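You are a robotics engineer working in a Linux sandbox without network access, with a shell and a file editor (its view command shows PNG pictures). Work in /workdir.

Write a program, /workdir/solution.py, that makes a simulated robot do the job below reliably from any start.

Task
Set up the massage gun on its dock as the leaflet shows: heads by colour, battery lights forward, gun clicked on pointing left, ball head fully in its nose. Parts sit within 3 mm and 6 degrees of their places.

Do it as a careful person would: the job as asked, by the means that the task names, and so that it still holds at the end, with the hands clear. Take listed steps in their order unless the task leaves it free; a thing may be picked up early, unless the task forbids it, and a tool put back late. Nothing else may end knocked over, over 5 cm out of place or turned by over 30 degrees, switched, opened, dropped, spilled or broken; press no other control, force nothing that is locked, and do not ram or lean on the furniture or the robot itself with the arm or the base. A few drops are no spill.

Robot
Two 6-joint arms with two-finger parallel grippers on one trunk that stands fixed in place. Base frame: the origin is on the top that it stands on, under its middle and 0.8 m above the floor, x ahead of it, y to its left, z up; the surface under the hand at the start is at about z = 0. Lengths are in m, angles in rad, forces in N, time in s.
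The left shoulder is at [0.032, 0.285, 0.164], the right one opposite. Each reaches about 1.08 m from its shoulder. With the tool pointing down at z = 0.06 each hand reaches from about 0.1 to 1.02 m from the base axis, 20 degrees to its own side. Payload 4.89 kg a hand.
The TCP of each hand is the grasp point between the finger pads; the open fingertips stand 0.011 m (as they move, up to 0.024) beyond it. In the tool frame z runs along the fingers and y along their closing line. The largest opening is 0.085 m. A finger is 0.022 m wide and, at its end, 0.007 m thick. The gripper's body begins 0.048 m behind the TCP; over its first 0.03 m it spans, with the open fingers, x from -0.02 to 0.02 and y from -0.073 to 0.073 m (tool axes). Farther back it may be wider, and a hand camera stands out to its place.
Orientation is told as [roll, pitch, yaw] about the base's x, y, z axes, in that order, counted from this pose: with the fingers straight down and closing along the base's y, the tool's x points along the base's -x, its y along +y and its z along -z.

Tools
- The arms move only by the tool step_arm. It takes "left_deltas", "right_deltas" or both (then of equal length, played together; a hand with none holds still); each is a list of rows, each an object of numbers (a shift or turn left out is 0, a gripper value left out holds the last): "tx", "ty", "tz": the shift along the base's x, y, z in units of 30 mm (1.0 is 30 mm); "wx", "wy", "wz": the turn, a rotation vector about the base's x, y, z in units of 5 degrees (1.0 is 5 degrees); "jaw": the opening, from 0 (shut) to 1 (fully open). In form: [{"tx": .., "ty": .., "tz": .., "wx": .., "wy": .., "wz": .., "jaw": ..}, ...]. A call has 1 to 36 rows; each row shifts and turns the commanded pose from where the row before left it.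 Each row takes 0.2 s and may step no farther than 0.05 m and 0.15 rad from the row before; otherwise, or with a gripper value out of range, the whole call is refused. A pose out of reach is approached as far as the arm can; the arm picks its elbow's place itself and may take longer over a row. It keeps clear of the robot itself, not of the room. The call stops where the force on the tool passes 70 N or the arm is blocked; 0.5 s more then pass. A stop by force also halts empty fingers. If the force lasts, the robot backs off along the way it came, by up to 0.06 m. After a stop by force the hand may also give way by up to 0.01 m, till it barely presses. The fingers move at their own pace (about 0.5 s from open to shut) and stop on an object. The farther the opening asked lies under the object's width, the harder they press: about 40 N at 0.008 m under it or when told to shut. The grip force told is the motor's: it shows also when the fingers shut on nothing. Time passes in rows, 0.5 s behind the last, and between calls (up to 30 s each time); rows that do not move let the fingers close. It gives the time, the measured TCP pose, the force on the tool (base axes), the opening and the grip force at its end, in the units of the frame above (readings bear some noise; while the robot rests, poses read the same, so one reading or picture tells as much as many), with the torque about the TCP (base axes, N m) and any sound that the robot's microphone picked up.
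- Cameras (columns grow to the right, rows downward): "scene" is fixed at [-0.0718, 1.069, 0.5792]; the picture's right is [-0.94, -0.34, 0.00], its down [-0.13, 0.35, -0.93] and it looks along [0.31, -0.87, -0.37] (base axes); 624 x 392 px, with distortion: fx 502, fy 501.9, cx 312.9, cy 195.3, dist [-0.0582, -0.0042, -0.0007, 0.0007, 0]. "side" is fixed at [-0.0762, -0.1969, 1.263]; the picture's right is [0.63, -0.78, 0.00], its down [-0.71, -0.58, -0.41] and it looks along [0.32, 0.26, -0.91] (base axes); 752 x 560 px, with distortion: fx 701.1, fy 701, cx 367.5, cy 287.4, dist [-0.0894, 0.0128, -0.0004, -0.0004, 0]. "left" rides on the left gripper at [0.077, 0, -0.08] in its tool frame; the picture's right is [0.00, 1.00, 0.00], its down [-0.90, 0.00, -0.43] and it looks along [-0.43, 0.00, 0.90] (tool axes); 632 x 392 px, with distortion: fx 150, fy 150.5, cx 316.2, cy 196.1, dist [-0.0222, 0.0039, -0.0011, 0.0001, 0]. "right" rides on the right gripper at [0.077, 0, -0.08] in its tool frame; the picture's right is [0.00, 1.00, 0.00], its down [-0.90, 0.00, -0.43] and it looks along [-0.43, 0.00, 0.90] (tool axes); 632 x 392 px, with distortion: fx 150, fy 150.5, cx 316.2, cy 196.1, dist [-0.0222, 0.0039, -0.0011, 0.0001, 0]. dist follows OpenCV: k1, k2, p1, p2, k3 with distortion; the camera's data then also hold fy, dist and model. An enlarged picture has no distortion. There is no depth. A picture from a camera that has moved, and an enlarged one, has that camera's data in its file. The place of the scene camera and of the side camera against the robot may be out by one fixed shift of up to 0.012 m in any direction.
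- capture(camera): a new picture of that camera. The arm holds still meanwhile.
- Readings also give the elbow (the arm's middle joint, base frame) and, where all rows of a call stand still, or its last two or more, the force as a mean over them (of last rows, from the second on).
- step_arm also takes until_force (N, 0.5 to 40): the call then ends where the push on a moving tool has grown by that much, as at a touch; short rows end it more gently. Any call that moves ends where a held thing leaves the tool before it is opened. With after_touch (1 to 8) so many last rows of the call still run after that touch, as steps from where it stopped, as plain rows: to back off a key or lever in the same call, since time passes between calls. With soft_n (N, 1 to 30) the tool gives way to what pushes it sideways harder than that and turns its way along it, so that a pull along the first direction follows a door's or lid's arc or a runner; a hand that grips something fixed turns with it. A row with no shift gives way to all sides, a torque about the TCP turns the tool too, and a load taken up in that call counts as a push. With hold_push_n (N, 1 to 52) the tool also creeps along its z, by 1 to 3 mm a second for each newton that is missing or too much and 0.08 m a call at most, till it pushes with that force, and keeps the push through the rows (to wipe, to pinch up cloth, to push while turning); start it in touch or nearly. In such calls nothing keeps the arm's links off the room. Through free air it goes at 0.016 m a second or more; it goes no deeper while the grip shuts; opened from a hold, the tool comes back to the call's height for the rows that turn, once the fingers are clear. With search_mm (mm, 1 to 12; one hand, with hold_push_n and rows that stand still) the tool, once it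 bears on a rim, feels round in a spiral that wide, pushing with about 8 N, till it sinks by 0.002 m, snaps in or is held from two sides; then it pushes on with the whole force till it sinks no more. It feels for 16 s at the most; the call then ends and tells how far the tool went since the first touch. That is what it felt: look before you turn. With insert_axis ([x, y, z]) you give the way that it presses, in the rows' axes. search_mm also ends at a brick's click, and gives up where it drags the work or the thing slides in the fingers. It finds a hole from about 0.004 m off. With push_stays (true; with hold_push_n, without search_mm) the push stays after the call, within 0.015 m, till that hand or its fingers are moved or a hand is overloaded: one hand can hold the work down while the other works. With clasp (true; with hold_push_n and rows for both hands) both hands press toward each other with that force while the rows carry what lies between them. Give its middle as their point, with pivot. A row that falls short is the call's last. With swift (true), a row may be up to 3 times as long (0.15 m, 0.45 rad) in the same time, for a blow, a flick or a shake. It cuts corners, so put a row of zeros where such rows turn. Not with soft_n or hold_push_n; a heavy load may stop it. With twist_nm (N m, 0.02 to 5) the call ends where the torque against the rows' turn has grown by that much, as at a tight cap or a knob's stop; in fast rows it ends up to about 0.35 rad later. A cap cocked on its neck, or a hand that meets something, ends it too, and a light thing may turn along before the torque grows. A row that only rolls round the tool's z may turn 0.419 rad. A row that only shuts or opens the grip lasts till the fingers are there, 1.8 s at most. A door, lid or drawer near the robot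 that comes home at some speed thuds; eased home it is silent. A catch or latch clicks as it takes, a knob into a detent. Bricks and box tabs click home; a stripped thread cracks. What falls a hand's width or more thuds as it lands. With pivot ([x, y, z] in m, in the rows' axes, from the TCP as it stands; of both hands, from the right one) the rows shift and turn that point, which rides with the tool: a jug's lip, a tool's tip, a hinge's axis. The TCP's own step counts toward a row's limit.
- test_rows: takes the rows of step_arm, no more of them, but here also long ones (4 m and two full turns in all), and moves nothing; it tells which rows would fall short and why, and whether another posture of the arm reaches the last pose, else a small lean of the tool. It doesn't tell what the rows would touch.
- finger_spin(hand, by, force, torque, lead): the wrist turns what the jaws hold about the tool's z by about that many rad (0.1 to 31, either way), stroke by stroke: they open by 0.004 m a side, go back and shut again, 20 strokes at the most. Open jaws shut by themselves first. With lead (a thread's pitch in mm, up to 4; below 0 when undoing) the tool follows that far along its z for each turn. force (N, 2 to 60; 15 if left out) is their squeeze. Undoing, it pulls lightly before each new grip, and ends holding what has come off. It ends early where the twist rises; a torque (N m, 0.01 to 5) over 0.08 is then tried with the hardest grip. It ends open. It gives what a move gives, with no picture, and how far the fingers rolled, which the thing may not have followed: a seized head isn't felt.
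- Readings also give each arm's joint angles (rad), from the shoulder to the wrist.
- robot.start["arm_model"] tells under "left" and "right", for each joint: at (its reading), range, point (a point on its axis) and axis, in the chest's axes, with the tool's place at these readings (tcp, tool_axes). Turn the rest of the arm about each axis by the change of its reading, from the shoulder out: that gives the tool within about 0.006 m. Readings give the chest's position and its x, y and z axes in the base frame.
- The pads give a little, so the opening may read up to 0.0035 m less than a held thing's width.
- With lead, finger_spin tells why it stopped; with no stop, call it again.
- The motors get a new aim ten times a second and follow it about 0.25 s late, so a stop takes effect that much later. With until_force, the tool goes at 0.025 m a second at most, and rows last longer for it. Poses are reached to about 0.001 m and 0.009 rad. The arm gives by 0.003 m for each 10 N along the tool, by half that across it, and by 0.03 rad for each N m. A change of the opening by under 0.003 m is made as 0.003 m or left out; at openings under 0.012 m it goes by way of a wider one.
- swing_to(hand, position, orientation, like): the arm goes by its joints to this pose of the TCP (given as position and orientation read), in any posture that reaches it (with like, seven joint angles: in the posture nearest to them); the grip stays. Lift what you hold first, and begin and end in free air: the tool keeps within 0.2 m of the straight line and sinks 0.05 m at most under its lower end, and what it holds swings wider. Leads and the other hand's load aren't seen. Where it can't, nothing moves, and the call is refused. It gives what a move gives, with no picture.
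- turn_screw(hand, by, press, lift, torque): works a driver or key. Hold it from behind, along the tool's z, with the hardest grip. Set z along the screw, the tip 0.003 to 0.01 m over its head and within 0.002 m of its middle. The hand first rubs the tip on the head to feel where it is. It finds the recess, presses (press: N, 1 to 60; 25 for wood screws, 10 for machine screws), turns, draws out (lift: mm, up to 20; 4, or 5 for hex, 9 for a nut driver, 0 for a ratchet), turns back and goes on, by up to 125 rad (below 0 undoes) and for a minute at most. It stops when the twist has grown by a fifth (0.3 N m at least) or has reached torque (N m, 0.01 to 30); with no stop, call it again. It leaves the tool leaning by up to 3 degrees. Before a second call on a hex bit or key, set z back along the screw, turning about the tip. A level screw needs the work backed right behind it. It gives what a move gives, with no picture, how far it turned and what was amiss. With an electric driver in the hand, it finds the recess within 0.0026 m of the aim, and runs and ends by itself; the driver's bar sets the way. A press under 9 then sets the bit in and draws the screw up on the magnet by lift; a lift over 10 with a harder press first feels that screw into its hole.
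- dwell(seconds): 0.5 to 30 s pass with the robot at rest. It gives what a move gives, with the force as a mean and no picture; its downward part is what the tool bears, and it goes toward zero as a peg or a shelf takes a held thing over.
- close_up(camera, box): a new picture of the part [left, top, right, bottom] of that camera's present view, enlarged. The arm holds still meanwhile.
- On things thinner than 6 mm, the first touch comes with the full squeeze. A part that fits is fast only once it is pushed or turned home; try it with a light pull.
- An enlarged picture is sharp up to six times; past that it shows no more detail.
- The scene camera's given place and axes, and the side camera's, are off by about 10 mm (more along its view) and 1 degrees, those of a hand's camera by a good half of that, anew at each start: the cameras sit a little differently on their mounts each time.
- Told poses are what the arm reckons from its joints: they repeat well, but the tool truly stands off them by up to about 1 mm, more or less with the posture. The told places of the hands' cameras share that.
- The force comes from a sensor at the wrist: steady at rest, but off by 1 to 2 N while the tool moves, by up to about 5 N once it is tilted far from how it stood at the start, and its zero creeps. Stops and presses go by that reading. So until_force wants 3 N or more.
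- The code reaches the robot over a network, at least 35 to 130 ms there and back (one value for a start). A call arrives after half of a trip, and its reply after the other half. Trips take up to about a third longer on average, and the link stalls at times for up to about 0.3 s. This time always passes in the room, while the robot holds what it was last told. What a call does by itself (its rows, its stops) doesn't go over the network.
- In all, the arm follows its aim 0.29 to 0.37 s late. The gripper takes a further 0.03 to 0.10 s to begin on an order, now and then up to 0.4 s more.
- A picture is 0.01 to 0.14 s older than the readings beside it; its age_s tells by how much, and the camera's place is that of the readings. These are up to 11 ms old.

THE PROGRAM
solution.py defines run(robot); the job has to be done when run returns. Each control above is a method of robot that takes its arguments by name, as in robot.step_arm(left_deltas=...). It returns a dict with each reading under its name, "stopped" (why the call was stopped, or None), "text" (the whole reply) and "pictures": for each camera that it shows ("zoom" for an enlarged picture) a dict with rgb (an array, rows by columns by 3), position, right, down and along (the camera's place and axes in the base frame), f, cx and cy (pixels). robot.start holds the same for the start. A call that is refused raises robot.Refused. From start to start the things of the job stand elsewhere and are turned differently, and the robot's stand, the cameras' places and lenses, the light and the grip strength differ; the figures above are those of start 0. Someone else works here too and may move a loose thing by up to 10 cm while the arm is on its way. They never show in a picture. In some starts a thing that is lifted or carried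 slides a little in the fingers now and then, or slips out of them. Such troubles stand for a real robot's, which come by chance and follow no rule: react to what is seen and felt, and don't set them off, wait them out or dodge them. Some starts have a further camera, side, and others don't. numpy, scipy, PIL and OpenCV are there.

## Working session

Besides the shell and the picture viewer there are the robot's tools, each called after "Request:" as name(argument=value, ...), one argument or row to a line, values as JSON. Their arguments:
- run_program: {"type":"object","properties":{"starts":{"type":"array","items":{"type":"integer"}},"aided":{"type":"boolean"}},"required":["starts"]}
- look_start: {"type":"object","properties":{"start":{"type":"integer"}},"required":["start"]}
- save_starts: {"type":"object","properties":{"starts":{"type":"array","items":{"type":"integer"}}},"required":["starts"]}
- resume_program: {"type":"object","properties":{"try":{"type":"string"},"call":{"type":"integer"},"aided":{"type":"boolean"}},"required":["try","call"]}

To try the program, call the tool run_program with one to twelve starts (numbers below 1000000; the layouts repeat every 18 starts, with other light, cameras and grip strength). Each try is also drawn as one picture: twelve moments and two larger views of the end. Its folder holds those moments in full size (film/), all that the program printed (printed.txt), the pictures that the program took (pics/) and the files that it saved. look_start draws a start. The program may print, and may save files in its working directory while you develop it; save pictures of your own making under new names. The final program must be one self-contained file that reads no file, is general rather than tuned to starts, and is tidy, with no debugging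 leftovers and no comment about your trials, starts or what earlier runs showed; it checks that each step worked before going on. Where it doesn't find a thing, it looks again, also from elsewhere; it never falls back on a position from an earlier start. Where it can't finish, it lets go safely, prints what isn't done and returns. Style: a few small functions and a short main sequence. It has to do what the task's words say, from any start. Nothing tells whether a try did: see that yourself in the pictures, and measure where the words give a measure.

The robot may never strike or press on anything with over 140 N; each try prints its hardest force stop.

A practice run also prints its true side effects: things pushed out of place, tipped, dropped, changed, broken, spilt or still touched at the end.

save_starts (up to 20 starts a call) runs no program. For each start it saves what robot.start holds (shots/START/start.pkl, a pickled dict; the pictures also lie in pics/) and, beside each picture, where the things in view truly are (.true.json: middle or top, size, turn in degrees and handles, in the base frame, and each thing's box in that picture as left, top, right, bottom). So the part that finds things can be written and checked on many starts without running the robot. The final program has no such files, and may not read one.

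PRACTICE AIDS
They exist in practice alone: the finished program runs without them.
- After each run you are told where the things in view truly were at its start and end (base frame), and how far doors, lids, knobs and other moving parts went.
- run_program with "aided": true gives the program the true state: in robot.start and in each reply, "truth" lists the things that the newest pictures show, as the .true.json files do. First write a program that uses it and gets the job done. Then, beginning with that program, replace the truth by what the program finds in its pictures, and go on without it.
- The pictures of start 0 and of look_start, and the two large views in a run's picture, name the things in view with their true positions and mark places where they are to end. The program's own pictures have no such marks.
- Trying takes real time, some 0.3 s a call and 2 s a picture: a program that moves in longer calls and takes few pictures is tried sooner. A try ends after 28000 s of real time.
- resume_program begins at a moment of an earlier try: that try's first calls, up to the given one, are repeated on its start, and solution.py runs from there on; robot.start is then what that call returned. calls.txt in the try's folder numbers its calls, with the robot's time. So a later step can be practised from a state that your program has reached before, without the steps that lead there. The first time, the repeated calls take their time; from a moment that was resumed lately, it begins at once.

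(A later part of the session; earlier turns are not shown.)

View /workdir/view/a.png

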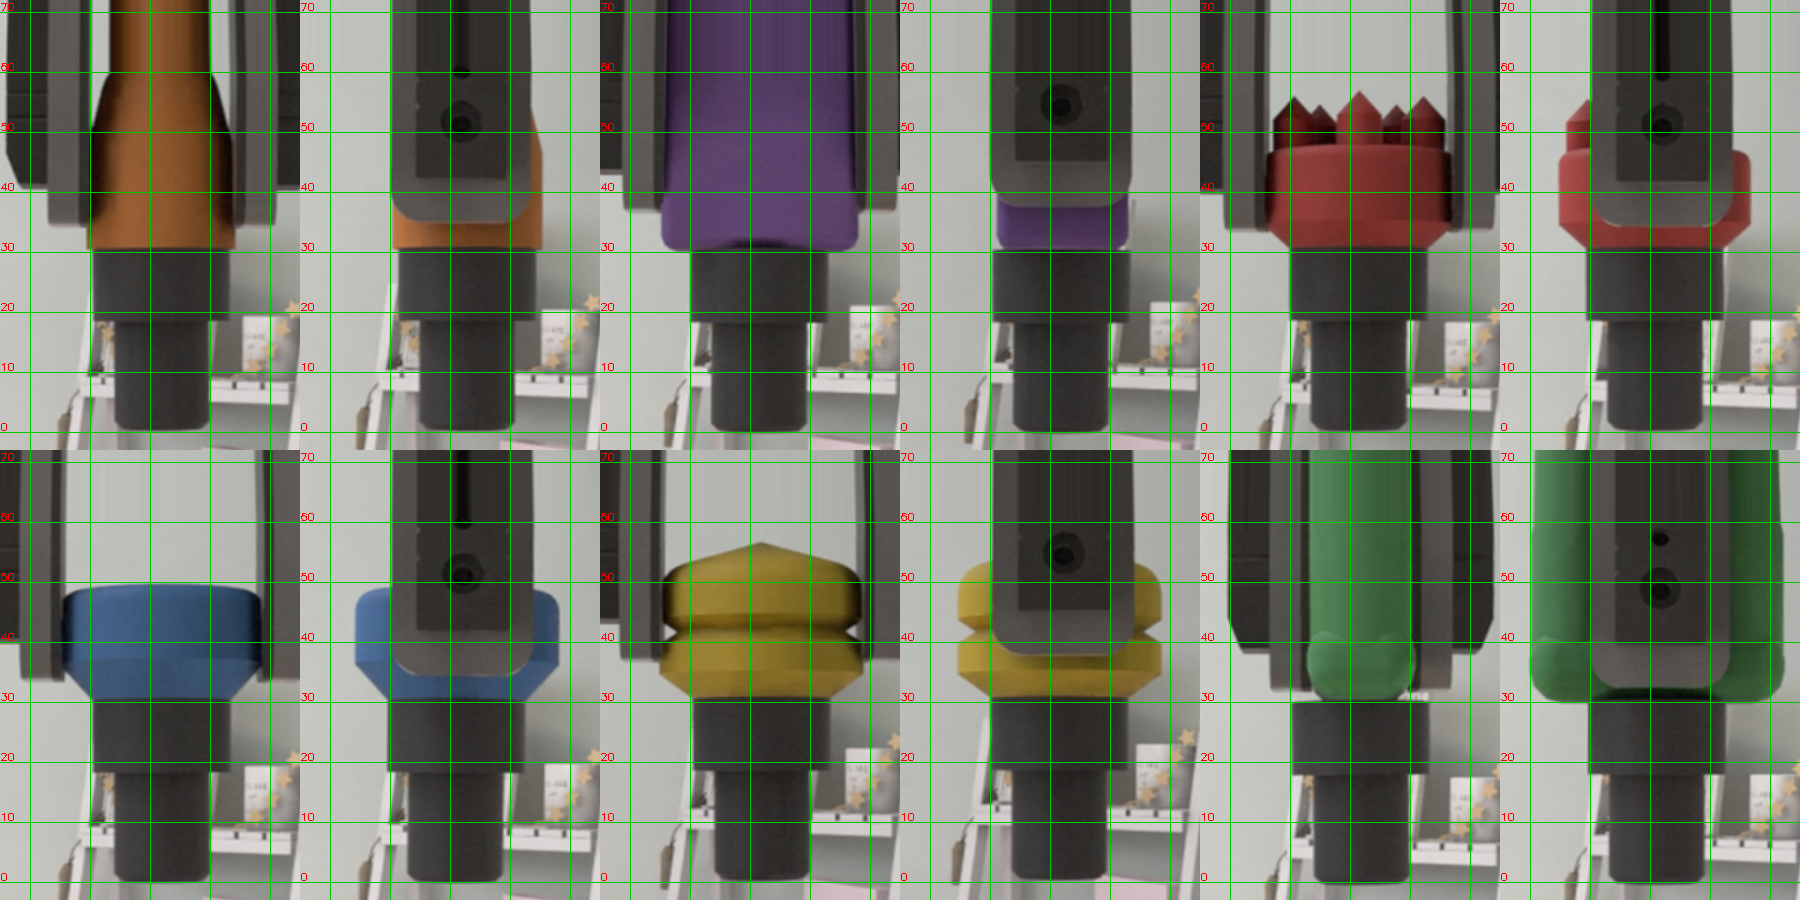

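View /workdir/view/b.png

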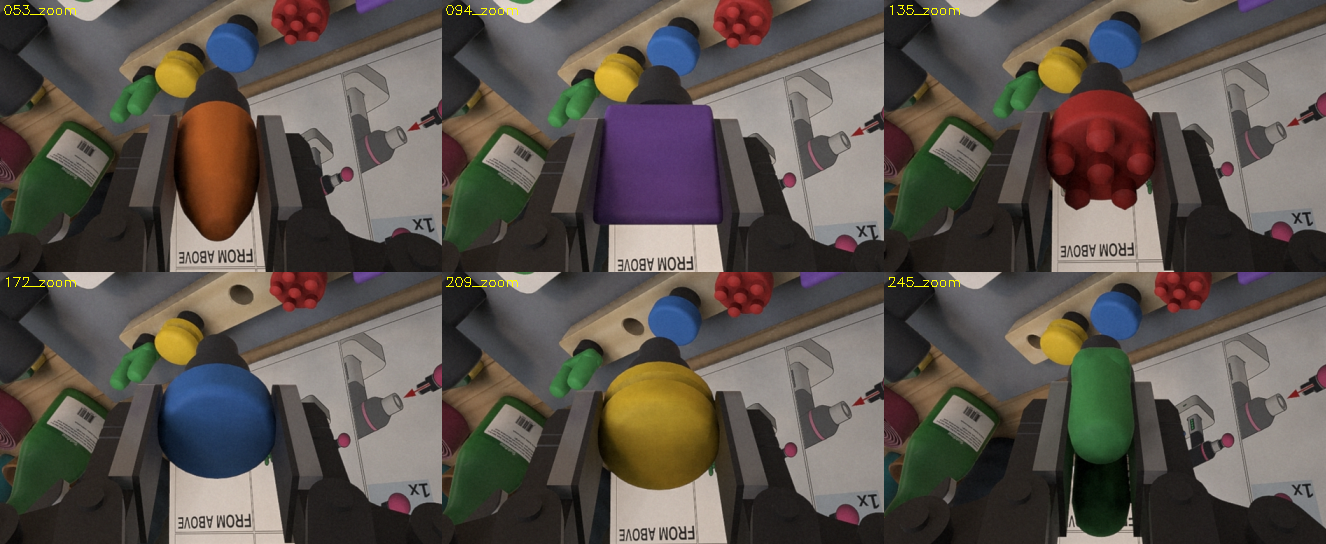

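```bash
cd /workdir && ls -la . src dev runs view | head -120
```

```text
.:
total 48
drwxr-xr-x  9 agent agent 4096 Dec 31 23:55 .
drwxr-xr-x 22 root  root  4096 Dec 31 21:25 ..
drwxr-xr-x  2 agent agent 4096 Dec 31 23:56 dev
drwxr-xr-x  2 agent agent 4096 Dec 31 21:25 pics
drwxr-xr-x  8 agent agent 4096 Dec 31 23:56 runs
drwxr-xr-x 33 agent agent 4096 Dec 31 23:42 shots
-rw-r--r--  1 agent agent 4686 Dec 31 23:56 solution.py
drwxr-xr-x  2 agent agent 4096 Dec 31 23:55 src
drwxr-xr-x  3 agent agent 4096 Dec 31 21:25 start0
drwxr-xr-x  2 agent agent 4096 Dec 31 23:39 view

dev:
total 32
drwxr-xr-x 2 agent agent 4096 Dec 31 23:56 .
drwxr-xr-x 9 agent agent 4096 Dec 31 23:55 ..
-rw-r--r-- 1 agent agent 2308 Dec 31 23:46 basic.py
-rw-r--r-- 1 agent agent  288 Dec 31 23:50 cal.npy
-rw-r--r-- 1 agent agent 2722 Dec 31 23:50 cal0.py
-rw-r--r-- 1 agent agent 3467 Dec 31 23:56 dims.py
-rw-r--r-- 1 agent agent  413 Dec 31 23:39 grid.py
-rw-r--r-- 1 agent agent 1264 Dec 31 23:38 montage.py

runs:
total 32
drwxr-xr-x 8 agent agent 4096 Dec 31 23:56 .
drwxr-xr-x 9 agent agent 4096 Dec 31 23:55 ..
drwxr-xr-x 4 agent agent 4096 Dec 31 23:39 002_start4
drwxr-xr-x 3 agent agent 4096 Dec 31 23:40 003_start15
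drwxr-xr-x 4 agent agent 4096 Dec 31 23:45 005_start4
drwxr-xr-x 4 agent agent 4096 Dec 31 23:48 006_start4
drwxr-xr-x 4 agent agent 4096 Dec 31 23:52 007_start4
drwxr-xr-x 4 agent agent 4096 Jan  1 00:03 008_start4

src:
total 24
drwxr-xr-x 2 agent agent 4096 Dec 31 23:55 .
drwxr-xr-x 9 agent agent 4096 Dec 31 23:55 ..
-rw-r--r-- 1 agent agent 4027 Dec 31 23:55 a_base.py
-rw-r--r-- 1 agent agent 8775 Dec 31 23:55 c_see.py

view:
total 35384
drwxr-xr-x 2 agent agent    4096 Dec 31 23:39 .
drwxr-xr-x 9 agent agent    4096 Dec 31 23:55 ..
-rw-r--r-- 1 agent agent 1910176 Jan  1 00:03 a.png
-rw-r--r-- 1 agent agent 1107679 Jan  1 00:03 b.png
-rw-r--r-- 1 agent agent 3345897 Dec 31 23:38 left_0.png
-rw-r--r-- 1 agent agent 3548818 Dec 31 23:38 left_1.png
-rw-r--r-- 1 agent agent 3425358 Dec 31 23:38 right_0.png
-rw-r--r-- 1 agent agent 3474655 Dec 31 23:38 right_1.png
-rw-r--r-- 1 agent agent 3462410 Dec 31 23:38 scene_0.png
-rw-r--r-- 1 agent agent 3548107 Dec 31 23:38 scene_1.png
-rw-r--r-- 1 agent agent 6242192 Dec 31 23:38 side_0.png
-rw-r--r-- 1 agent agent 6139179 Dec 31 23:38 side_1.png
```

```bash
cd /workdir && cat src/a_base.py src/c_see.py
```

```text
"""Sets up the massage gun on its dock: six heads by colour, battery, gun, ball head.

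The hand cameras are calibrated on the dock. Every part is found by fitting its outline to
pictures, carried with a grasp that is clear at both ends, and checked where it was put.
Poses are 4x4 matrices in the base frame and lengths are metres; shape tables are millimetres.
"""
import itertools

import cv2
import numpy as np
from scipy import ndimage
from scipy.spatial import ConvexHull
from scipy.spatial.transform import Rotation

MM = 0.001
UP = np.array([0.0, 0.0, 1.0])


class Trouble(Exception):
    """A step did not work out."""


# ---------------------------------------------------------------- poses

def pose(position=(0, 0, 0), axes=np.eye(3)):
    position, axes = np.asarray(position, float), np.asarray(axes, float)
    out = np.zeros(np.broadcast_shapes(position.shape[:-1], axes.shape[:-2]) + (4, 4))
    out[..., :3, :3], out[..., :3, 3], out[..., 3, 3] = axes, position, 1
    return out


def spin(axis, degrees):
    """The turn(s) about the x, y or z axis."""
    vector = np.multiply.outer(np.radians(degrees), np.eye(3)['xyz'.index(axis)])
    return pose(axes=Rotation.from_rotvec(vector).as_matrix())


def nudge(step):
    """The pose(s) for a shift followed by a rotation vector."""
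    step = np.asarray(step, float)
    return pose(step[..., :3], Rotation.from_rotvec(step[..., 3:]).as_matrix())


def shifted(poses, shift):
    return pose(shift) @ poses


def carry(poses, points):
    return points @ np.swapaxes(poses[..., :3, :3], -1, -2) + poses[..., None, :3, 3]


def inverse(poses):
    return np.linalg.inv(poses)


def length(vectors):
    return np.linalg.norm(vectors, axis=-1)


def unit(vectors):
    return vectors / np.maximum(length(vectors), 1e-9)[..., None]


def angle(a, b):
    return np.degrees(np.arccos(np.clip(np.sum(unit(a) * unit(b), -1), -1, 1)))


def apart(a, b):
    """Distance and angle in degrees between poses."""
    trace = np.sum(a[..., :3, :3] * b[..., :3, :3], (-1, -2))
    return length(a[..., :3, 3] - b[..., :3, 3]), np.degrees(np.arccos(np.clip((trace - 1) / 2, -1, 1)))


def ramp(value, low, high):
    return np.clip((value - low) / (high - low), 0, 1)


# ---------------------------------------------------------------- shapes

class Solid:
    """A convex piece of one colour."""

    def __init__(self, colour, corners):
        hull = ConvexHull(corners)
        self.colour = colour
        self.corners = hull.points[hull.vertices]
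        self.planes = np.unique(hull.equations.round(6), axis=0)
        self.low, self.high = self.corners.min(0), self.corners.max(0)
        self.middle = (self.low + self.high) / 2

    def distance(self, points):
        return (points @ self.planes[:, :3].T + self.planes[:, 3]).max(-1)

    def hides(self, eye, points):
        """Whether the solid lies between the eye and each of the points."""
        start = self.planes[:, :3] @ eye + self.planes[:, 3] + 0.15 * MM
        rate = (points - eye) @ self.planes[:, :3].T + 1e-12
        enter = np.where(rate < 0, -start / rate, 0).max(-1)
        leave = np.where(rate > 0, -start / rate, 1).min(-1)
        return np.maximum(enter, 0) < np.minimum(leave, 1)


def loft(colour, sections, at=(0, 0, 0), turn=np.eye(4), steps=7):
    """A solid through sections (z, radius) or (z, corner radius, half x, half y)."""
    arc = np.linspace(0, np.pi / 2, steps)
    corners = []
    for z, radius, *half in sections:
        quarter = np.subtract(half or [radius, radius], radius) + radius * np.c_[np.cos(arc), np.sin(arc)]
        corners += [np.c_[quarter * signs, np.full(steps, z)] for signs in itertools.product((1, -1), repeat=2)]
    return Solid(colour, (carry(turn, np.vstack(corners)) + at) * MM)


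def block(xs, ys, zs, colour=None):
    return Solid(colour, np.array(list(itertools.product(xs, ys, zs))) * MM)


def dome(z, radius, first=0):
    return [(z + radius * np.sin(a), radius * np.cos(a)) for a in np.radians(np.arange(first, 91, 15))]


# ---------------------------------------------------------------- seeing

PAINTS = {'red': (358, 12, 0.5), 'orange': (23, 10, 0.66), 'yellow': (47, 10, 0.55), 'green': (130, 35, 0.35),
          'blue': (212, 18, 0.42), 'purple': (268, 25, 0.3), 'pink': (335, 13, 0.38)}


def likeness(rgb, colour):
    """From 0 to 1, how well pixels match a colour."""
    hsv = cv2.cvtColor(rgb.reshape(-1, 1, 3), cv2.COLOR_RGB2HSV).reshape(rgb.shape)
    hue, saturation, value = np.moveaxis(hsv, -1, 0)
    if colour == 'black':
        return ramp(value, 0.42, 0.3) * ramp(saturation * value, 0.1, 0.05)
    if colour not in PAINTS:
        return ramp(saturation, 0.6, 0.4) * ramp(value, 0.12, 0.25)
    centre, spread, least = PAINTS[colour]
    off = np.abs((hue - centre + 180) % 360 - 180)
    return ramp(off, spread + 3, spread - 3) * ramp(saturation, least - 0.06, least + 0.06) * ramp(value, 0.08, 0.16)


class Camera:
    """What has been learnt of a hand camera: its mounting error and colour cast."""

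    def __init__(self):
        self.error = np.zeros(6)
        self.gains = np.ones(3, np.float32)


class View:
    """An enlarged picture, with the solids of the hand that took it."""

    def __init__(self, picture, camera, hand_solids=()):
        axes = Rotation.from_matrix(np.c_[picture['right'], picture['down'], picture['along']]).as_matrix()
        self.told, self.camera, self.hand_solids = pose(picture['position'], axes), camera, list(hand_solids)
        self.focal, self.centre = picture['f'], np.array([picture['cx'], picture['cy']])
        self.raw = cv2.GaussianBlur(picture['rgb'].astype(np.float32) / 255, (0, 0), 0.7)
        self.size = np.array(self.raw.shape[1::-1])
        self.maps = {}

    @property
    def pose(self):
        return self.told @ nudge(self.camera.error)

    def project(self, points):
        place = self.pose
        local = (points - place[:3, 3]) @ place[:3, :3]
        return local[..., :2] * (self.focal / np.maximum(local[..., 2:], 1e-3)) + self.centre

    def pixels_per_mm(self, point):
        return self.focal * MM / max((inverse(self.pose) @ np.r_[point, 1])[2], 0.03)

    def shows(self, pixels, margin=1):
        return np.all((pixels >= margin) & (pixels <= self.size - 1 - margin), -1)

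    def colours(self, pixels):
        pixels = pixels.astype(np.float32)
        return cv2.remap(self.raw, pixels, None, cv2.INTER_LINEAR, borderMode=cv2.BORDER_REPLICATE) * self.camera.gains

    def read(self, colour, pixels, blur):
        """The blurred likeness to a colour at pixels; with no colour, the log brightness."""
        key = colour, max(round(blur * 2) / 2, 0.5)
        if key not in self.maps:
            rgb = self.raw * self.camera.gains
            self.maps[key] = cv2.GaussianBlur(likeness(rgb, colour) if colour else np.log(rgb.max(-1) + 0.04), (0, 0), key[1])
        index = np.clip(pixels + 0.5, 0, self.size - 1).astype(int)
        return self.maps[key][index[..., 1], index[..., 0]]


def outline(solid, poses, view, count, sides):
    """Evenly spread points of the solid's outline at each pose: own coordinates, pixels, normals, spacing."""
    turn = np.linspace(0, 2 * np.pi, sides, endpoint=False)
    pixels = view.project(carry(poses, solid.corners)).astype(np.float32)
    first = (np.float32([np.cos(turn), np.sin(turn)]).T @ pixels.swapaxes(1, 2)).argmax(-1)
    second, row = np.roll(first, -1, 1), np.arange(len(poses))[:, None]
    sides = pixels[row, second] - pixels[row, first]
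    ends = np.cumsum(length(sides), 1)
    along = (np.arange(count) + 0.5) / count * ends[:, -1:]
    side = (along[..., None] > ends[:, None, :-1]).sum(-1)
    share = ((ends[row, side] - along) / np.maximum(length(sides[row, side]), 1e-6))[..., None]
    points = solid.corners[first[row, side]] * share + solid.corners[second[row, side]] * (1 - share)
    return points, view.project(carry(poses, points)), unit(sides[row, side])[..., ::-1] * [1, -1], ends[:, -1] / count


def edges_near(view, colour, pixels, normals, reach):
    """Along each normal, the offset in pixels of the likeliest edge of the colour, and its strength."""
    offsets = np.arange(-reach - 3, reach + 4)
    rgb = view.colours(pixels[:, None] + normals[:, None] * offsets[:, None])
    level = np.sqrt(rgb + 0.01)
    slope = length(level[:, 4:-2] - level[:, 2:-4])
    like = likeness(rgb, colour)
    inside, outside = like[:, :-6], like[:, 6:]
    if colour == 'black':
        gate = np.maximum(inside, 0.3) * ramp(rgb[:, 6:].max(-1) / (rgb[:, :-6].max(-1) + 1e-3), 1.0, 1.2)
    else:
        gate = inside * (1 - outside) if colour in PAINTS else inside
    peaks = slope >= ndimage.maximum_filter1d(slope, 3, axis=1)
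    peaks[:, [0, -1]] = False
    strength = peaks * gate * slope ** 2 / (slope ** 2 + 0.035 ** 2)
    best = np.clip((strength * np.exp(-0.7 * (offsets[3:-3] / reach) ** 2)).argmax(1), 1, 2 * reach - 1)
    row = np.arange(len(best))
    before, at, after = (slope[row, best + k] for k in (-1, 0, 1))
    return best - reach + np.clip(0.5 * (after - before) / (2 * at - before - after + 1e-9), -1, 1), strength[row, best]


class Match:
    """The visible outline of a thing in one view, paired with the edges found near it."""

    def __init__(self, solids, place, view, others, reach_mm):
        self.view, eye, rows = view, view.pose[:3, 3], []
        self.scale = view.pixels_per_mm(place[:3, 3])
        reach = int(reach_mm * self.scale) + 3
        covers = [(solid, place) for solid in solids] + list(others) + view.hand_solids
        for solid in solids:
            count = int(np.clip(1600 * length(solid.high - solid.low), 16, 160))
            points, pixels, normals, spacing = (a[0] for a in outline(solid, place[None], view, count, 72))
            seen = view.shows(pixels, 4) & ~hidden(eye, carry(place, points), [c for c in covers if c[0] is not solid])
            for twin in (s for s in solids if s is not solid and s.colour == solid.colour):
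                seen &= ~twin.hides(*carry(inverse(place), eye[None]), beyond(eye, place, points))
            if seen.any():
                offset, strength = edges_near(view, solid.colour, pixels[seen], normals[seen], reach)
                goal = np.sum(pixels[seen] * normals[seen], -1) + offset
                rows.append(np.c_[points[seen], normals[seen], goal, strength, np.full(len(goal), spacing / self.scale)])
        rows = np.vstack(rows + [np.zeros((0, 8))])
        self.points, self.normals, (self.goal, self.strength, self.span) = rows[:, :3], rows[:, 3:5], rows[:, 5:].T

    def misfit(self, place):
        """How far in mm each outline point lies from its edge."""
        return (np.sum(self.view.project(carry(place, self.points)) * self.normals, -1) - self.goal) / self.scale


def beyond(eye, place, points):
    """The points, in own coordinates, moved farther along their lines of sight."""
    return 2 * points - carry(inverse(place), eye[None])


def hidden(eye, points, covers):
    out = np.zeros(len(points), bool)
    for solid, place in covers:
        local = carry(inverse(place), np.vstack([eye, points]))
        rays = unit(local[1:] - local[0])
        near = length(np.cross(rays, solid.middle - local[0])) < length(solid.high - solid.middle)
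        if near.any():
            out[near] |= solid.hides(local[0], local[1:][near])
    return out


def settle(residuals, weights, start, spread, softness):
    """Robust least squares on residuals in mm, with a prior of the given spread around zero."""
    state = np.array(start, float)
    for _ in range(3):
        now = residuals(state)
        slopes = np.array([residuals(state + step) - now for step in 1e-5 * np.eye(len(state))]).T / 1e-5
        trust = slopes.T * weights / (1 + (now / softness) ** 2) ** 2
        state -= np.linalg.solve(trust @ slopes + np.diag(spread ** -2.0), trust @ now + state / spread ** 2)
    return state


def fit(solids, guess, views, others=(), spread=(0.02,) * 3 + (0.5,) * 3, reaches=(5, 3, 1.5, 0.8)):
    """Moves a pose till the outline lies on edges. Gives it with the matched and the visible length in mm."""
    state, spread = np.zeros(6), np.array(spread, float)
    for reach in reaches:
        matches = [Match(solids, guess @ nudge(state), view, others, reach) for view in views]
        weights = np.concatenate([m.strength * m.span * min(m.scale, 2.5) for m in matches]) / 4
        state = settle(lambda s: np.concatenate([m.misfit(guess @ nudge(s)) for m in matches]), weights, state, spread,
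                       0.3 + 0.7 * reach)
    place = guess @ nudge(state)
    hits = sum(np.sum(m.span * ramp(m.strength, 0.1, 0.4) * (abs(m.misfit(place)) < 0.6 + 0.6 / m.scale)) for m in matches)
    return place, hits, sum(m.span.sum() for m in matches)
```

```bash
cd /workdir && cat dev/basic.py dev/dims.py dev/grid.py dev/montage.py; cat solution.py | tail -70
```

```text
import numpy as np, cv2, time, pickle
from scipy.spatial.transform import Rotation as Rot
R0=np.diag([-1.,1,-1])
def ori(yaw,rx=0,ry=0): return Rot.from_rotvec(np.radians([rx,ry,0])).as_matrix()@Rot.from_euler('z',yaw,degrees=True).as_matrix()@R0
class Dev:
    def __init__(s,robot):
        s.robot=robot; s.r=robot.start; s.shots=[]
        s.cmd={h:np.r_[s.r[h+'_position'],0,0,0.] for h in('left','right')}
    def pose(s,h):
        return np.array(s.r[h+'_position']), Rot.from_euler('xyz',s.r[h+'_orientation']).as_matrix()@R0
    def move(s,h,p,a=(0,0,0),jaw=None,quiet=False,step=0.04,**kw):
        t=np.r_[p,a].astype(float); c=s.cmd[h]
        n=int(max(np.linalg.norm(t[:3]-c[:3])/step,np.linalg.norm(t[3:]-c[3:])/7.5))+1
        rows=[];pp,pR=c[:3],ori(*c[3:])
        for k in range(1,n+1):
            x=c+(t-c)*k/n; R=ori(*x[3:]); w=Rot.from_matrix(R@pR.T).as_rotvec()
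            row=dict(zip(['tx','ty','tz','wx','wy','wz'],map(float,np.r_[(x[:3]-pp)/0.03,np.degrees(w)/5])))
            if jaw is not None: row['jaw']=jaw
            rows.append(row); pp,pR=x[:3],R
        rows.append({})
        for k in range(0,len(rows),36):
            r=s.r=s.robot.step_arm(**{h+'_deltas':rows[k:k+36]},**kw)
        s.cmd[h]=t
        if r['stopped']: s.cmd[h][:3]=r[h+'_position']
        if not quiet or r['stopped']: print('move',h,np.round(p,4),r[h+'_position'],r[h+'_orientation'],r['stopped'],r['clock'],r[h+'_contact_force'],r[h+'_width'])
        return r
    def snap(s,h,c,size,tag=''):
        p,R=s.pose(h)
        cp=p+R@[0.077,0,-0.08]; A=np.array([[0,1,0],[-0.903,0,-0.4297],[-0.4297,0,0.903]])@R.T
        q=A@(np.array(c)-cp); u=150*q[:2]/q[2]+[316,196]; k=150*size/q[2]
        b=[int(u[0]-k*1.6),int(u[1]-k),int(u[0]+k*1.6),int(u[1]+k)]
        b=[max(b[0],0),max(b[1],0),min(b[2],632),min(b[3],392)]
        z=s.robot.close_up(camera=h,box=b)
        s.shots.append(dict(hand=h,tag=tag,box=b,pos=s.r[h+'_position'],ori=s.r[h+'_orientation'],width=s.r[h+'_width'],pic=z['pictures']['zoom'],truth=z.get('truth')))
    def look(s,h,c,a,dist,size,tag=''):
        R=ori(*a); along=R@[-0.43,0,0.903]; d=R@[0.0,0,1]
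        cp=np.array(c)-dist*d
        s.move(h,cp-R@[0.077,0,-0.08],a,quiet=True); s.snap(h,c,size,tag)
    def save(s): pickle.dump(s.shots,open('shots.pkl','wb'))
import sys,pickle
exec(open('/workdir/src/a_base.py').read()+open('/workdir/src/c_see.py').read())
sys.path.insert(0,'/workdir/dev')
from montage import grid
def overlay(view,items,others=(),crop=None):
    im=(view.raw[...,::-1]*255).astype(np.uint8).copy()
    for solids,place in items:
        m=Match(solids,place,view,others,0.8)
        uv=view.project(carry(place,m.points)); ok=(m.strength>0.25)&(abs(m.misfit(place))<0.6+0.6/m.scale)
        for p,o in zip(uv,ok): cv2.circle(im,tuple((p*16).astype(int)),14,(255,255,0) if o else (0,0,255),-1,cv2.LINE_AA,4)
    return im
def fitdims(make,d0,place,views,others=(),free_view=0.0004,spread=(0.003,)*3+(0.03,)*3,reaches=(2.5,1.5,1,0.6,0.6),dspread=2.0):
    """joint fit of dims (mm) and pose; each view gets its own small shift"""
    d0=np.array(d0,float); nd=len(d0); nv=len(views)
    x=np.zeros(nd+6+3*nv); sp=np.r_[np.full(nd,dspread),spread,np.full(3*nv,free_view)]
    P=lambda x,k: shifted(place@nudge(x[nd:nd+6]),x[nd+6+3*k:nd+9+3*k])
    for reach in reaches:
        sol=make(*(d0+x[:nd])); M=[Match(sol,P(x,k),v,others,reach) for k,v in enumerate(views)]
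        # sensitivity of outline to dims through support function
        def support(sols,k,m,own):
            pl=P(x,k); out=np.zeros(len(m.points))
            for i,s in enumerate(sols):
                h=(m.view.project(carry(pl,s.corners))@m.normals.T).max(0); out[own==i]=h[own==i]
            return out/m.scale
        owns=[np.argmin([abs(s.distance(m.points)) for s in sol],0) for m in M]
        owns=[np.argmin([abs((m.view.project(carry(P(x,k),s.corners))@m.normals.T).max(0)-np.sum(m.view.project(carry(P(x,k),m.points))*m.normals,-1))/m.scale+100*abs(s.distance(m.points)) for s in sol],0) for k,m in enumerate(M)]
        base=np.concatenate([support(sol,k,m,owns[k]) for k,m in enumerate(M)]); J=[]
        for i in range(nd):
            d=d0+x[:nd]; d[i]+=0.2; s2=make(*d); J.append((np.concatenate([support(s2,k,m,owns[k]) for k,m in enumerate(M)])-base)/0.2)
        J=np.array(J).T.reshape(len(base),nd); x0=x.copy()
        w=np.concatenate([m.strength*m.span for m in M])*4
        res=lambda y:np.concatenate([m.misfit(P(y,k)) for k,m in enumerate(M)])+J@(y[:nd]-x0[:nd])
        x=settle(res,w,x,sp,0.2+0.6*reach)
    r=res(x); sol=make(*(d0+x[:nd]))
    print('dims',(d0+x[:nd]).round(2).tolist(),'pos',(place@nudge(x[nd:nd+6]))[:3,3].round(4),'rot',np.degrees(x[nd+3:nd+6]).round(1),'med',np.median(abs(r)).round(3))
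    return [overlay(v,[(sol,P(x,k))],others) for k,v in enumerate(views)]
def calibrate(dock,place,views,cam):
    x=np.zeros(10); x[:6]=cam.error
    for reach in (8,4,2,1,1):
        P=lambda x: place@nudge([x[6],x[7],x[8],0,0,x[9]])
        cam.error=x[:6]; M=[Match(dock,P(x),v,(),reach) for v in views]
        def res(y):
            cam.error=y[:6]; return np.concatenate([m.misfit(P(y)) for m in M])
        x=settle(res,np.concatenate([m.strength*m.span for m in M])/4,x,np.array([.01]*3+[.02]*3+[.01,.01,.0003,.1]),0.3+0.7*reach)
    print('cam',(x[:3]*1000).round(2),np.degrees(x[3:6]).round(2),'dock',(x[6:9]*1000).round(2),np.degrees(x[9]).round(2),'med',np.median(abs(res(x))).round(3))
    return P(x)
def dock(hx=62,hy=135,cr=16,r=21.35,rx=29,y0=-102,y1=-45,y2=12):
    return [loft('white',[(-34,cr,hx,hy),(0,cr,hx,hy)])]+[loft(c,[(0,r),(0.2,r)],(x,y,0),steps=9) for c,x,y in [('green',rx,y0),('orange',rx,y1),('blue',rx,y2),('red',-rx,y0),('yellow',-rx,y1),('purple',-rx,y2)]]
import sys,cv2
sys.path.insert(0,'/workdir/dev')
from montage import grid
out=sys.argv[1];cols=int(sys.argv[2]);sc=float(sys.argv[3])
ims=[]
for f in sys.argv[4:]:
    im=cv2.imread(f)
    if sc!=1: im=cv2.resize(im,None,fx=sc,fy=sc,interpolation=cv2.INTER_AREA if sc<1 else cv2.INTER_CUBIC)
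    cv2.putText(im,f.split('/')[-1][:-4],(3,14),0,0.45,(0,255,255),1)
    ims.append(im)
cv2.imwrite(out,grid(ims,cols))
import pickle,cv2,numpy as np,json,glob
def grid(ims,cols):
    h=max(i.shape[0] for i in ims);w=max(i.shape[1] for i in ims)
    rows=(len(ims)+cols-1)//cols
    o=np.zeros((rows*h,cols*w,3),np.uint8)
    for k,i in enumerate(ims): o[k//cols*h:k//cols*h+i.shape[0],k%cols*w:k%cols*w+i.shape[1]]=i
    return o
if __name__=='__main__':
  for cam in ['scene','side','left','right']:
    ims=[]
    for s in range(18):
        st=pickle.load(open(f'shots/{s}/start.pkl','rb'))
        if cam in st['pictures']:
            im=st['pictures'][cam]['rgb'][:,:,::-1].copy()
            cv2.putText(im,str(s),(5,25),0,0.9,(0,0,255),2)
            ims.append(im)
    for k in range(0,len(ims),9):
        cv2.imwrite(f'view/{cam}_{k//9}.png',grid(ims[k:k+9],3))
  for s in range(18):
    st=pickle.load(open(f'shots/{s}/start.pkl','rb'))
    th={}
    for f in glob.glob(f'shots/{s}/pics/*.true.json'):
        for t in json.load(open(f))['things']: th[t['name']]=t
    print('==',s,list(st['pictures']),st['left_position'],st['right_position'],st['chest position'],st['pictures']['scene']['position'],st['pictures']['left']['f'])
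    for n in sorted(th):
        t=th[n]
        print('   ',n,t.get('centre'),t.get('size'),t.get('yaw'),t.get('tilt'),t.get('foot_top_z'))
def ori(yaw,rx=0,ry=0): return Rot.from_rotvec(np.radians([rx,ry,0])).as_matrix()@Rot.from_euler('z',yaw,degrees=True).as_matrix()@R0
class Dev:
    def __init__(s,robot):
        s.robot=robot; s.r=robot.start; s.shots=[]
        s.cmd={h:np.r_[s.r[h+'_position'],0,0,0.] for h in('left','right')}
    def pose(s,h):
        return np.array(s.r[h+'_position']), Rot.from_euler('xyz',s.r[h+'_orientation']).as_matrix()@R0
    def move(s,h,p,a=(0,0,0),jaw=None,quiet=False,step=0.04,**kw):
        t=np.r_[p,a].astype(float); c=s.cmd[h]
        n=int(max(np.linalg.norm(t[:3]-c[:3])/step,np.linalg.norm(t[3:]-c[3:])/7.5))+1
        rows=[];pp,pR=c[:3],ori(*c[3:])
        for k in range(1,n+1):
            x=c+(t-c)*k/n; R=ori(*x[3:]); w=Rot.from_matrix(R@pR.T).as_rotvec()
            row=dict(zip(['tx','ty','tz','wx','wy','wz'],map(float,np.r_[(x[:3]-pp)/0.03,np.degrees(w)/5])))
            if jaw is not None: row['jaw']=jaw
            rows.append(row); pp,pR=x[:3],R
        rows.append({})
        for k in range(0,len(rows),36):
            r=s.r=s.robot.step_arm(**{h+'_deltas':rows[k:k+36]},**kw)
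        s.cmd[h]=t
        if r['stopped']: s.cmd[h][:3]=r[h+'_position']
        if not quiet or r['stopped']: print('move',h,np.round(p,4),r[h+'_position'],r[h+'_orientation'],r['stopped'],r['clock'],r[h+'_contact_force'],r[h+'_width'])
        return r
    def snap(s,h,c,size,tag=''):
        p,R=s.pose(h)
        cp=p+R@[0.077,0,-0.08]; A=np.array([[0,1,0],[-0.903,0,-0.4297],[-0.4297,0,0.903]])@R.T
        q=A@(np.array(c)-cp); u=150*q[:2]/q[2]+[316,196]; k=150*size/q[2]
        b=[int(u[0]-k*1.6),int(u[1]-k),int(u[0]+k*1.6),int(u[1]+k)]
        b=[max(b[0],0),max(b[1],0),min(b[2],632),min(b[3],392)]
        z=s.robot.close_up(camera=h,box=b)
        s.shots.append(dict(hand=h,tag=tag,box=b,pos=s.r[h+'_position'],ori=s.r[h+'_orientation'],width=s.r[h+'_width'],pic=z['pictures']['zoom'],truth=z.get('truth')))
    def look(s,h,c,a,dist,size,tag=''):
        R=ori(*a); along=R@[-0.43,0,0.903]; d=R@[0.0,0,1]
        cp=np.array(c)-dist*d
        s.move(h,cp-R@[0.077,0,-0.08],a,quiet=True); s.snap(h,c,size,tag)
    def save(s): pickle.dump(s.shots,open('shots.pkl','wb'))
def run(robot):
    d=Dev(robot)
    def go(h,p,a=(0,0,0),**k):
        d.move(h,p,a,quiet=True,**k)
        P,R=d.pose(h); e=np.array(p)-P; w=Rot.from_matrix(ori(*a)@R.T).as_rotvec()
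        if np.linalg.norm(e)<0.03 and np.linalg.norm(w)<0.12:
            d.r=robot.step_arm(**{h+'_deltas':[dict(zip(['tx','ty','tz','wx','wy','wz'],map(float,np.r_[e/0.03,np.degrees(w)/5]))),{}]})
        else: print('off',e,w)
    go('right',[0.45,-0.3,0.36]); go('right',[0.4,-0.6,0.36])
    go('left',[0.4,0.45,0.32])
    D=np.array([0.265,-0.01,0.042])
    for a,dist in [((0,0,0),0.2),((0,0,25),0.3),((-60,0,0),0.25),((90,0,0),0.15),((0,25,0),0.2),((170,-25,0),0.2)]:
        d.look('right',D,a,dist,0.09,'dock')
    view=np.array([0.36,-0.16,0.17])
    go('right',[0.36,-0.2,0.25],(90,0,0)); go('right',view,(90,45,0))
    def show(name,dz,size):
        for yaw,rx in ((90,0),(0,0),(-40,25)):
            go('left',[0.36,0.06,0.2],(yaw,-rx,0))
            d.snap('right',[0.36,0.06-dz*np.sin(np.radians(rx))*-1,0.2+dz],size,name)
            d.shots[-1]['other']=(d.r['left_position'],d.r['left_orientation'],d.r['left_width'])
        P,R=d.pose('left'); d.snap('left',P-R[:,2]*dz,size,name+'_own')
    for name,y,top,w in [('bullet',0.138,0.081,25),('wedge',0.082,0.079,32),('spiked',0.027,0.068,32),('flat',-0.028,0.061,34),('cushion',-0.083,0.069,34),('fork',-0.138,0.080,18)]:
        yaw=0 if name=='wedge' else -90
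        tip={'bullet':0.048,'wedge':0.05,'spiked':0.047,'flat':0.047,'cushion':0.05,'fork':0.046}[name]
        if name=='spiked': go('right',[0.36,-0.45,0.3],(90,45,0))
        go('left',[0.395,y,0.2],(yaw,0,0),jaw=(w+11)/85); go('left',[0.395,y,tip+0.023],(yaw,0,0))
        d.move('left',[0.395,y,tip+0.023],(yaw,0,0),jaw=(w-6)/85); print(name,d.r['left_width'],d.r['left_gripper_force'],d.r['left_contact_force'])
        go('left',[0.395,y,0.2],(yaw,0,0)); print(d.r['left_contact_force'])
        go('left',[0.36,0.06,0.2],(yaw,0,0)); go('right',view,(90,45,0))
        show(name,0.047-tip-0.023,0.042)
        go('right',[0.36,-0.3,0.3],(90,45,0));go('right',[0.36,-0.45,0.3],(90,45,0))
        go('left',[0.395,y,0.2],(yaw,0,0)); go('left',[0.395,y,tip+0.05],(yaw,0,0)); d.move('left',[0.395,y,tip+0.023],(yaw,0,0),until_force=8)
        d.move('left',d.cmd['left'][:3],(yaw,0,0),jaw=(w+11)/85,quiet=True); go('left',[0.395,y,0.2],(yaw,0,0))
    d.save()
```

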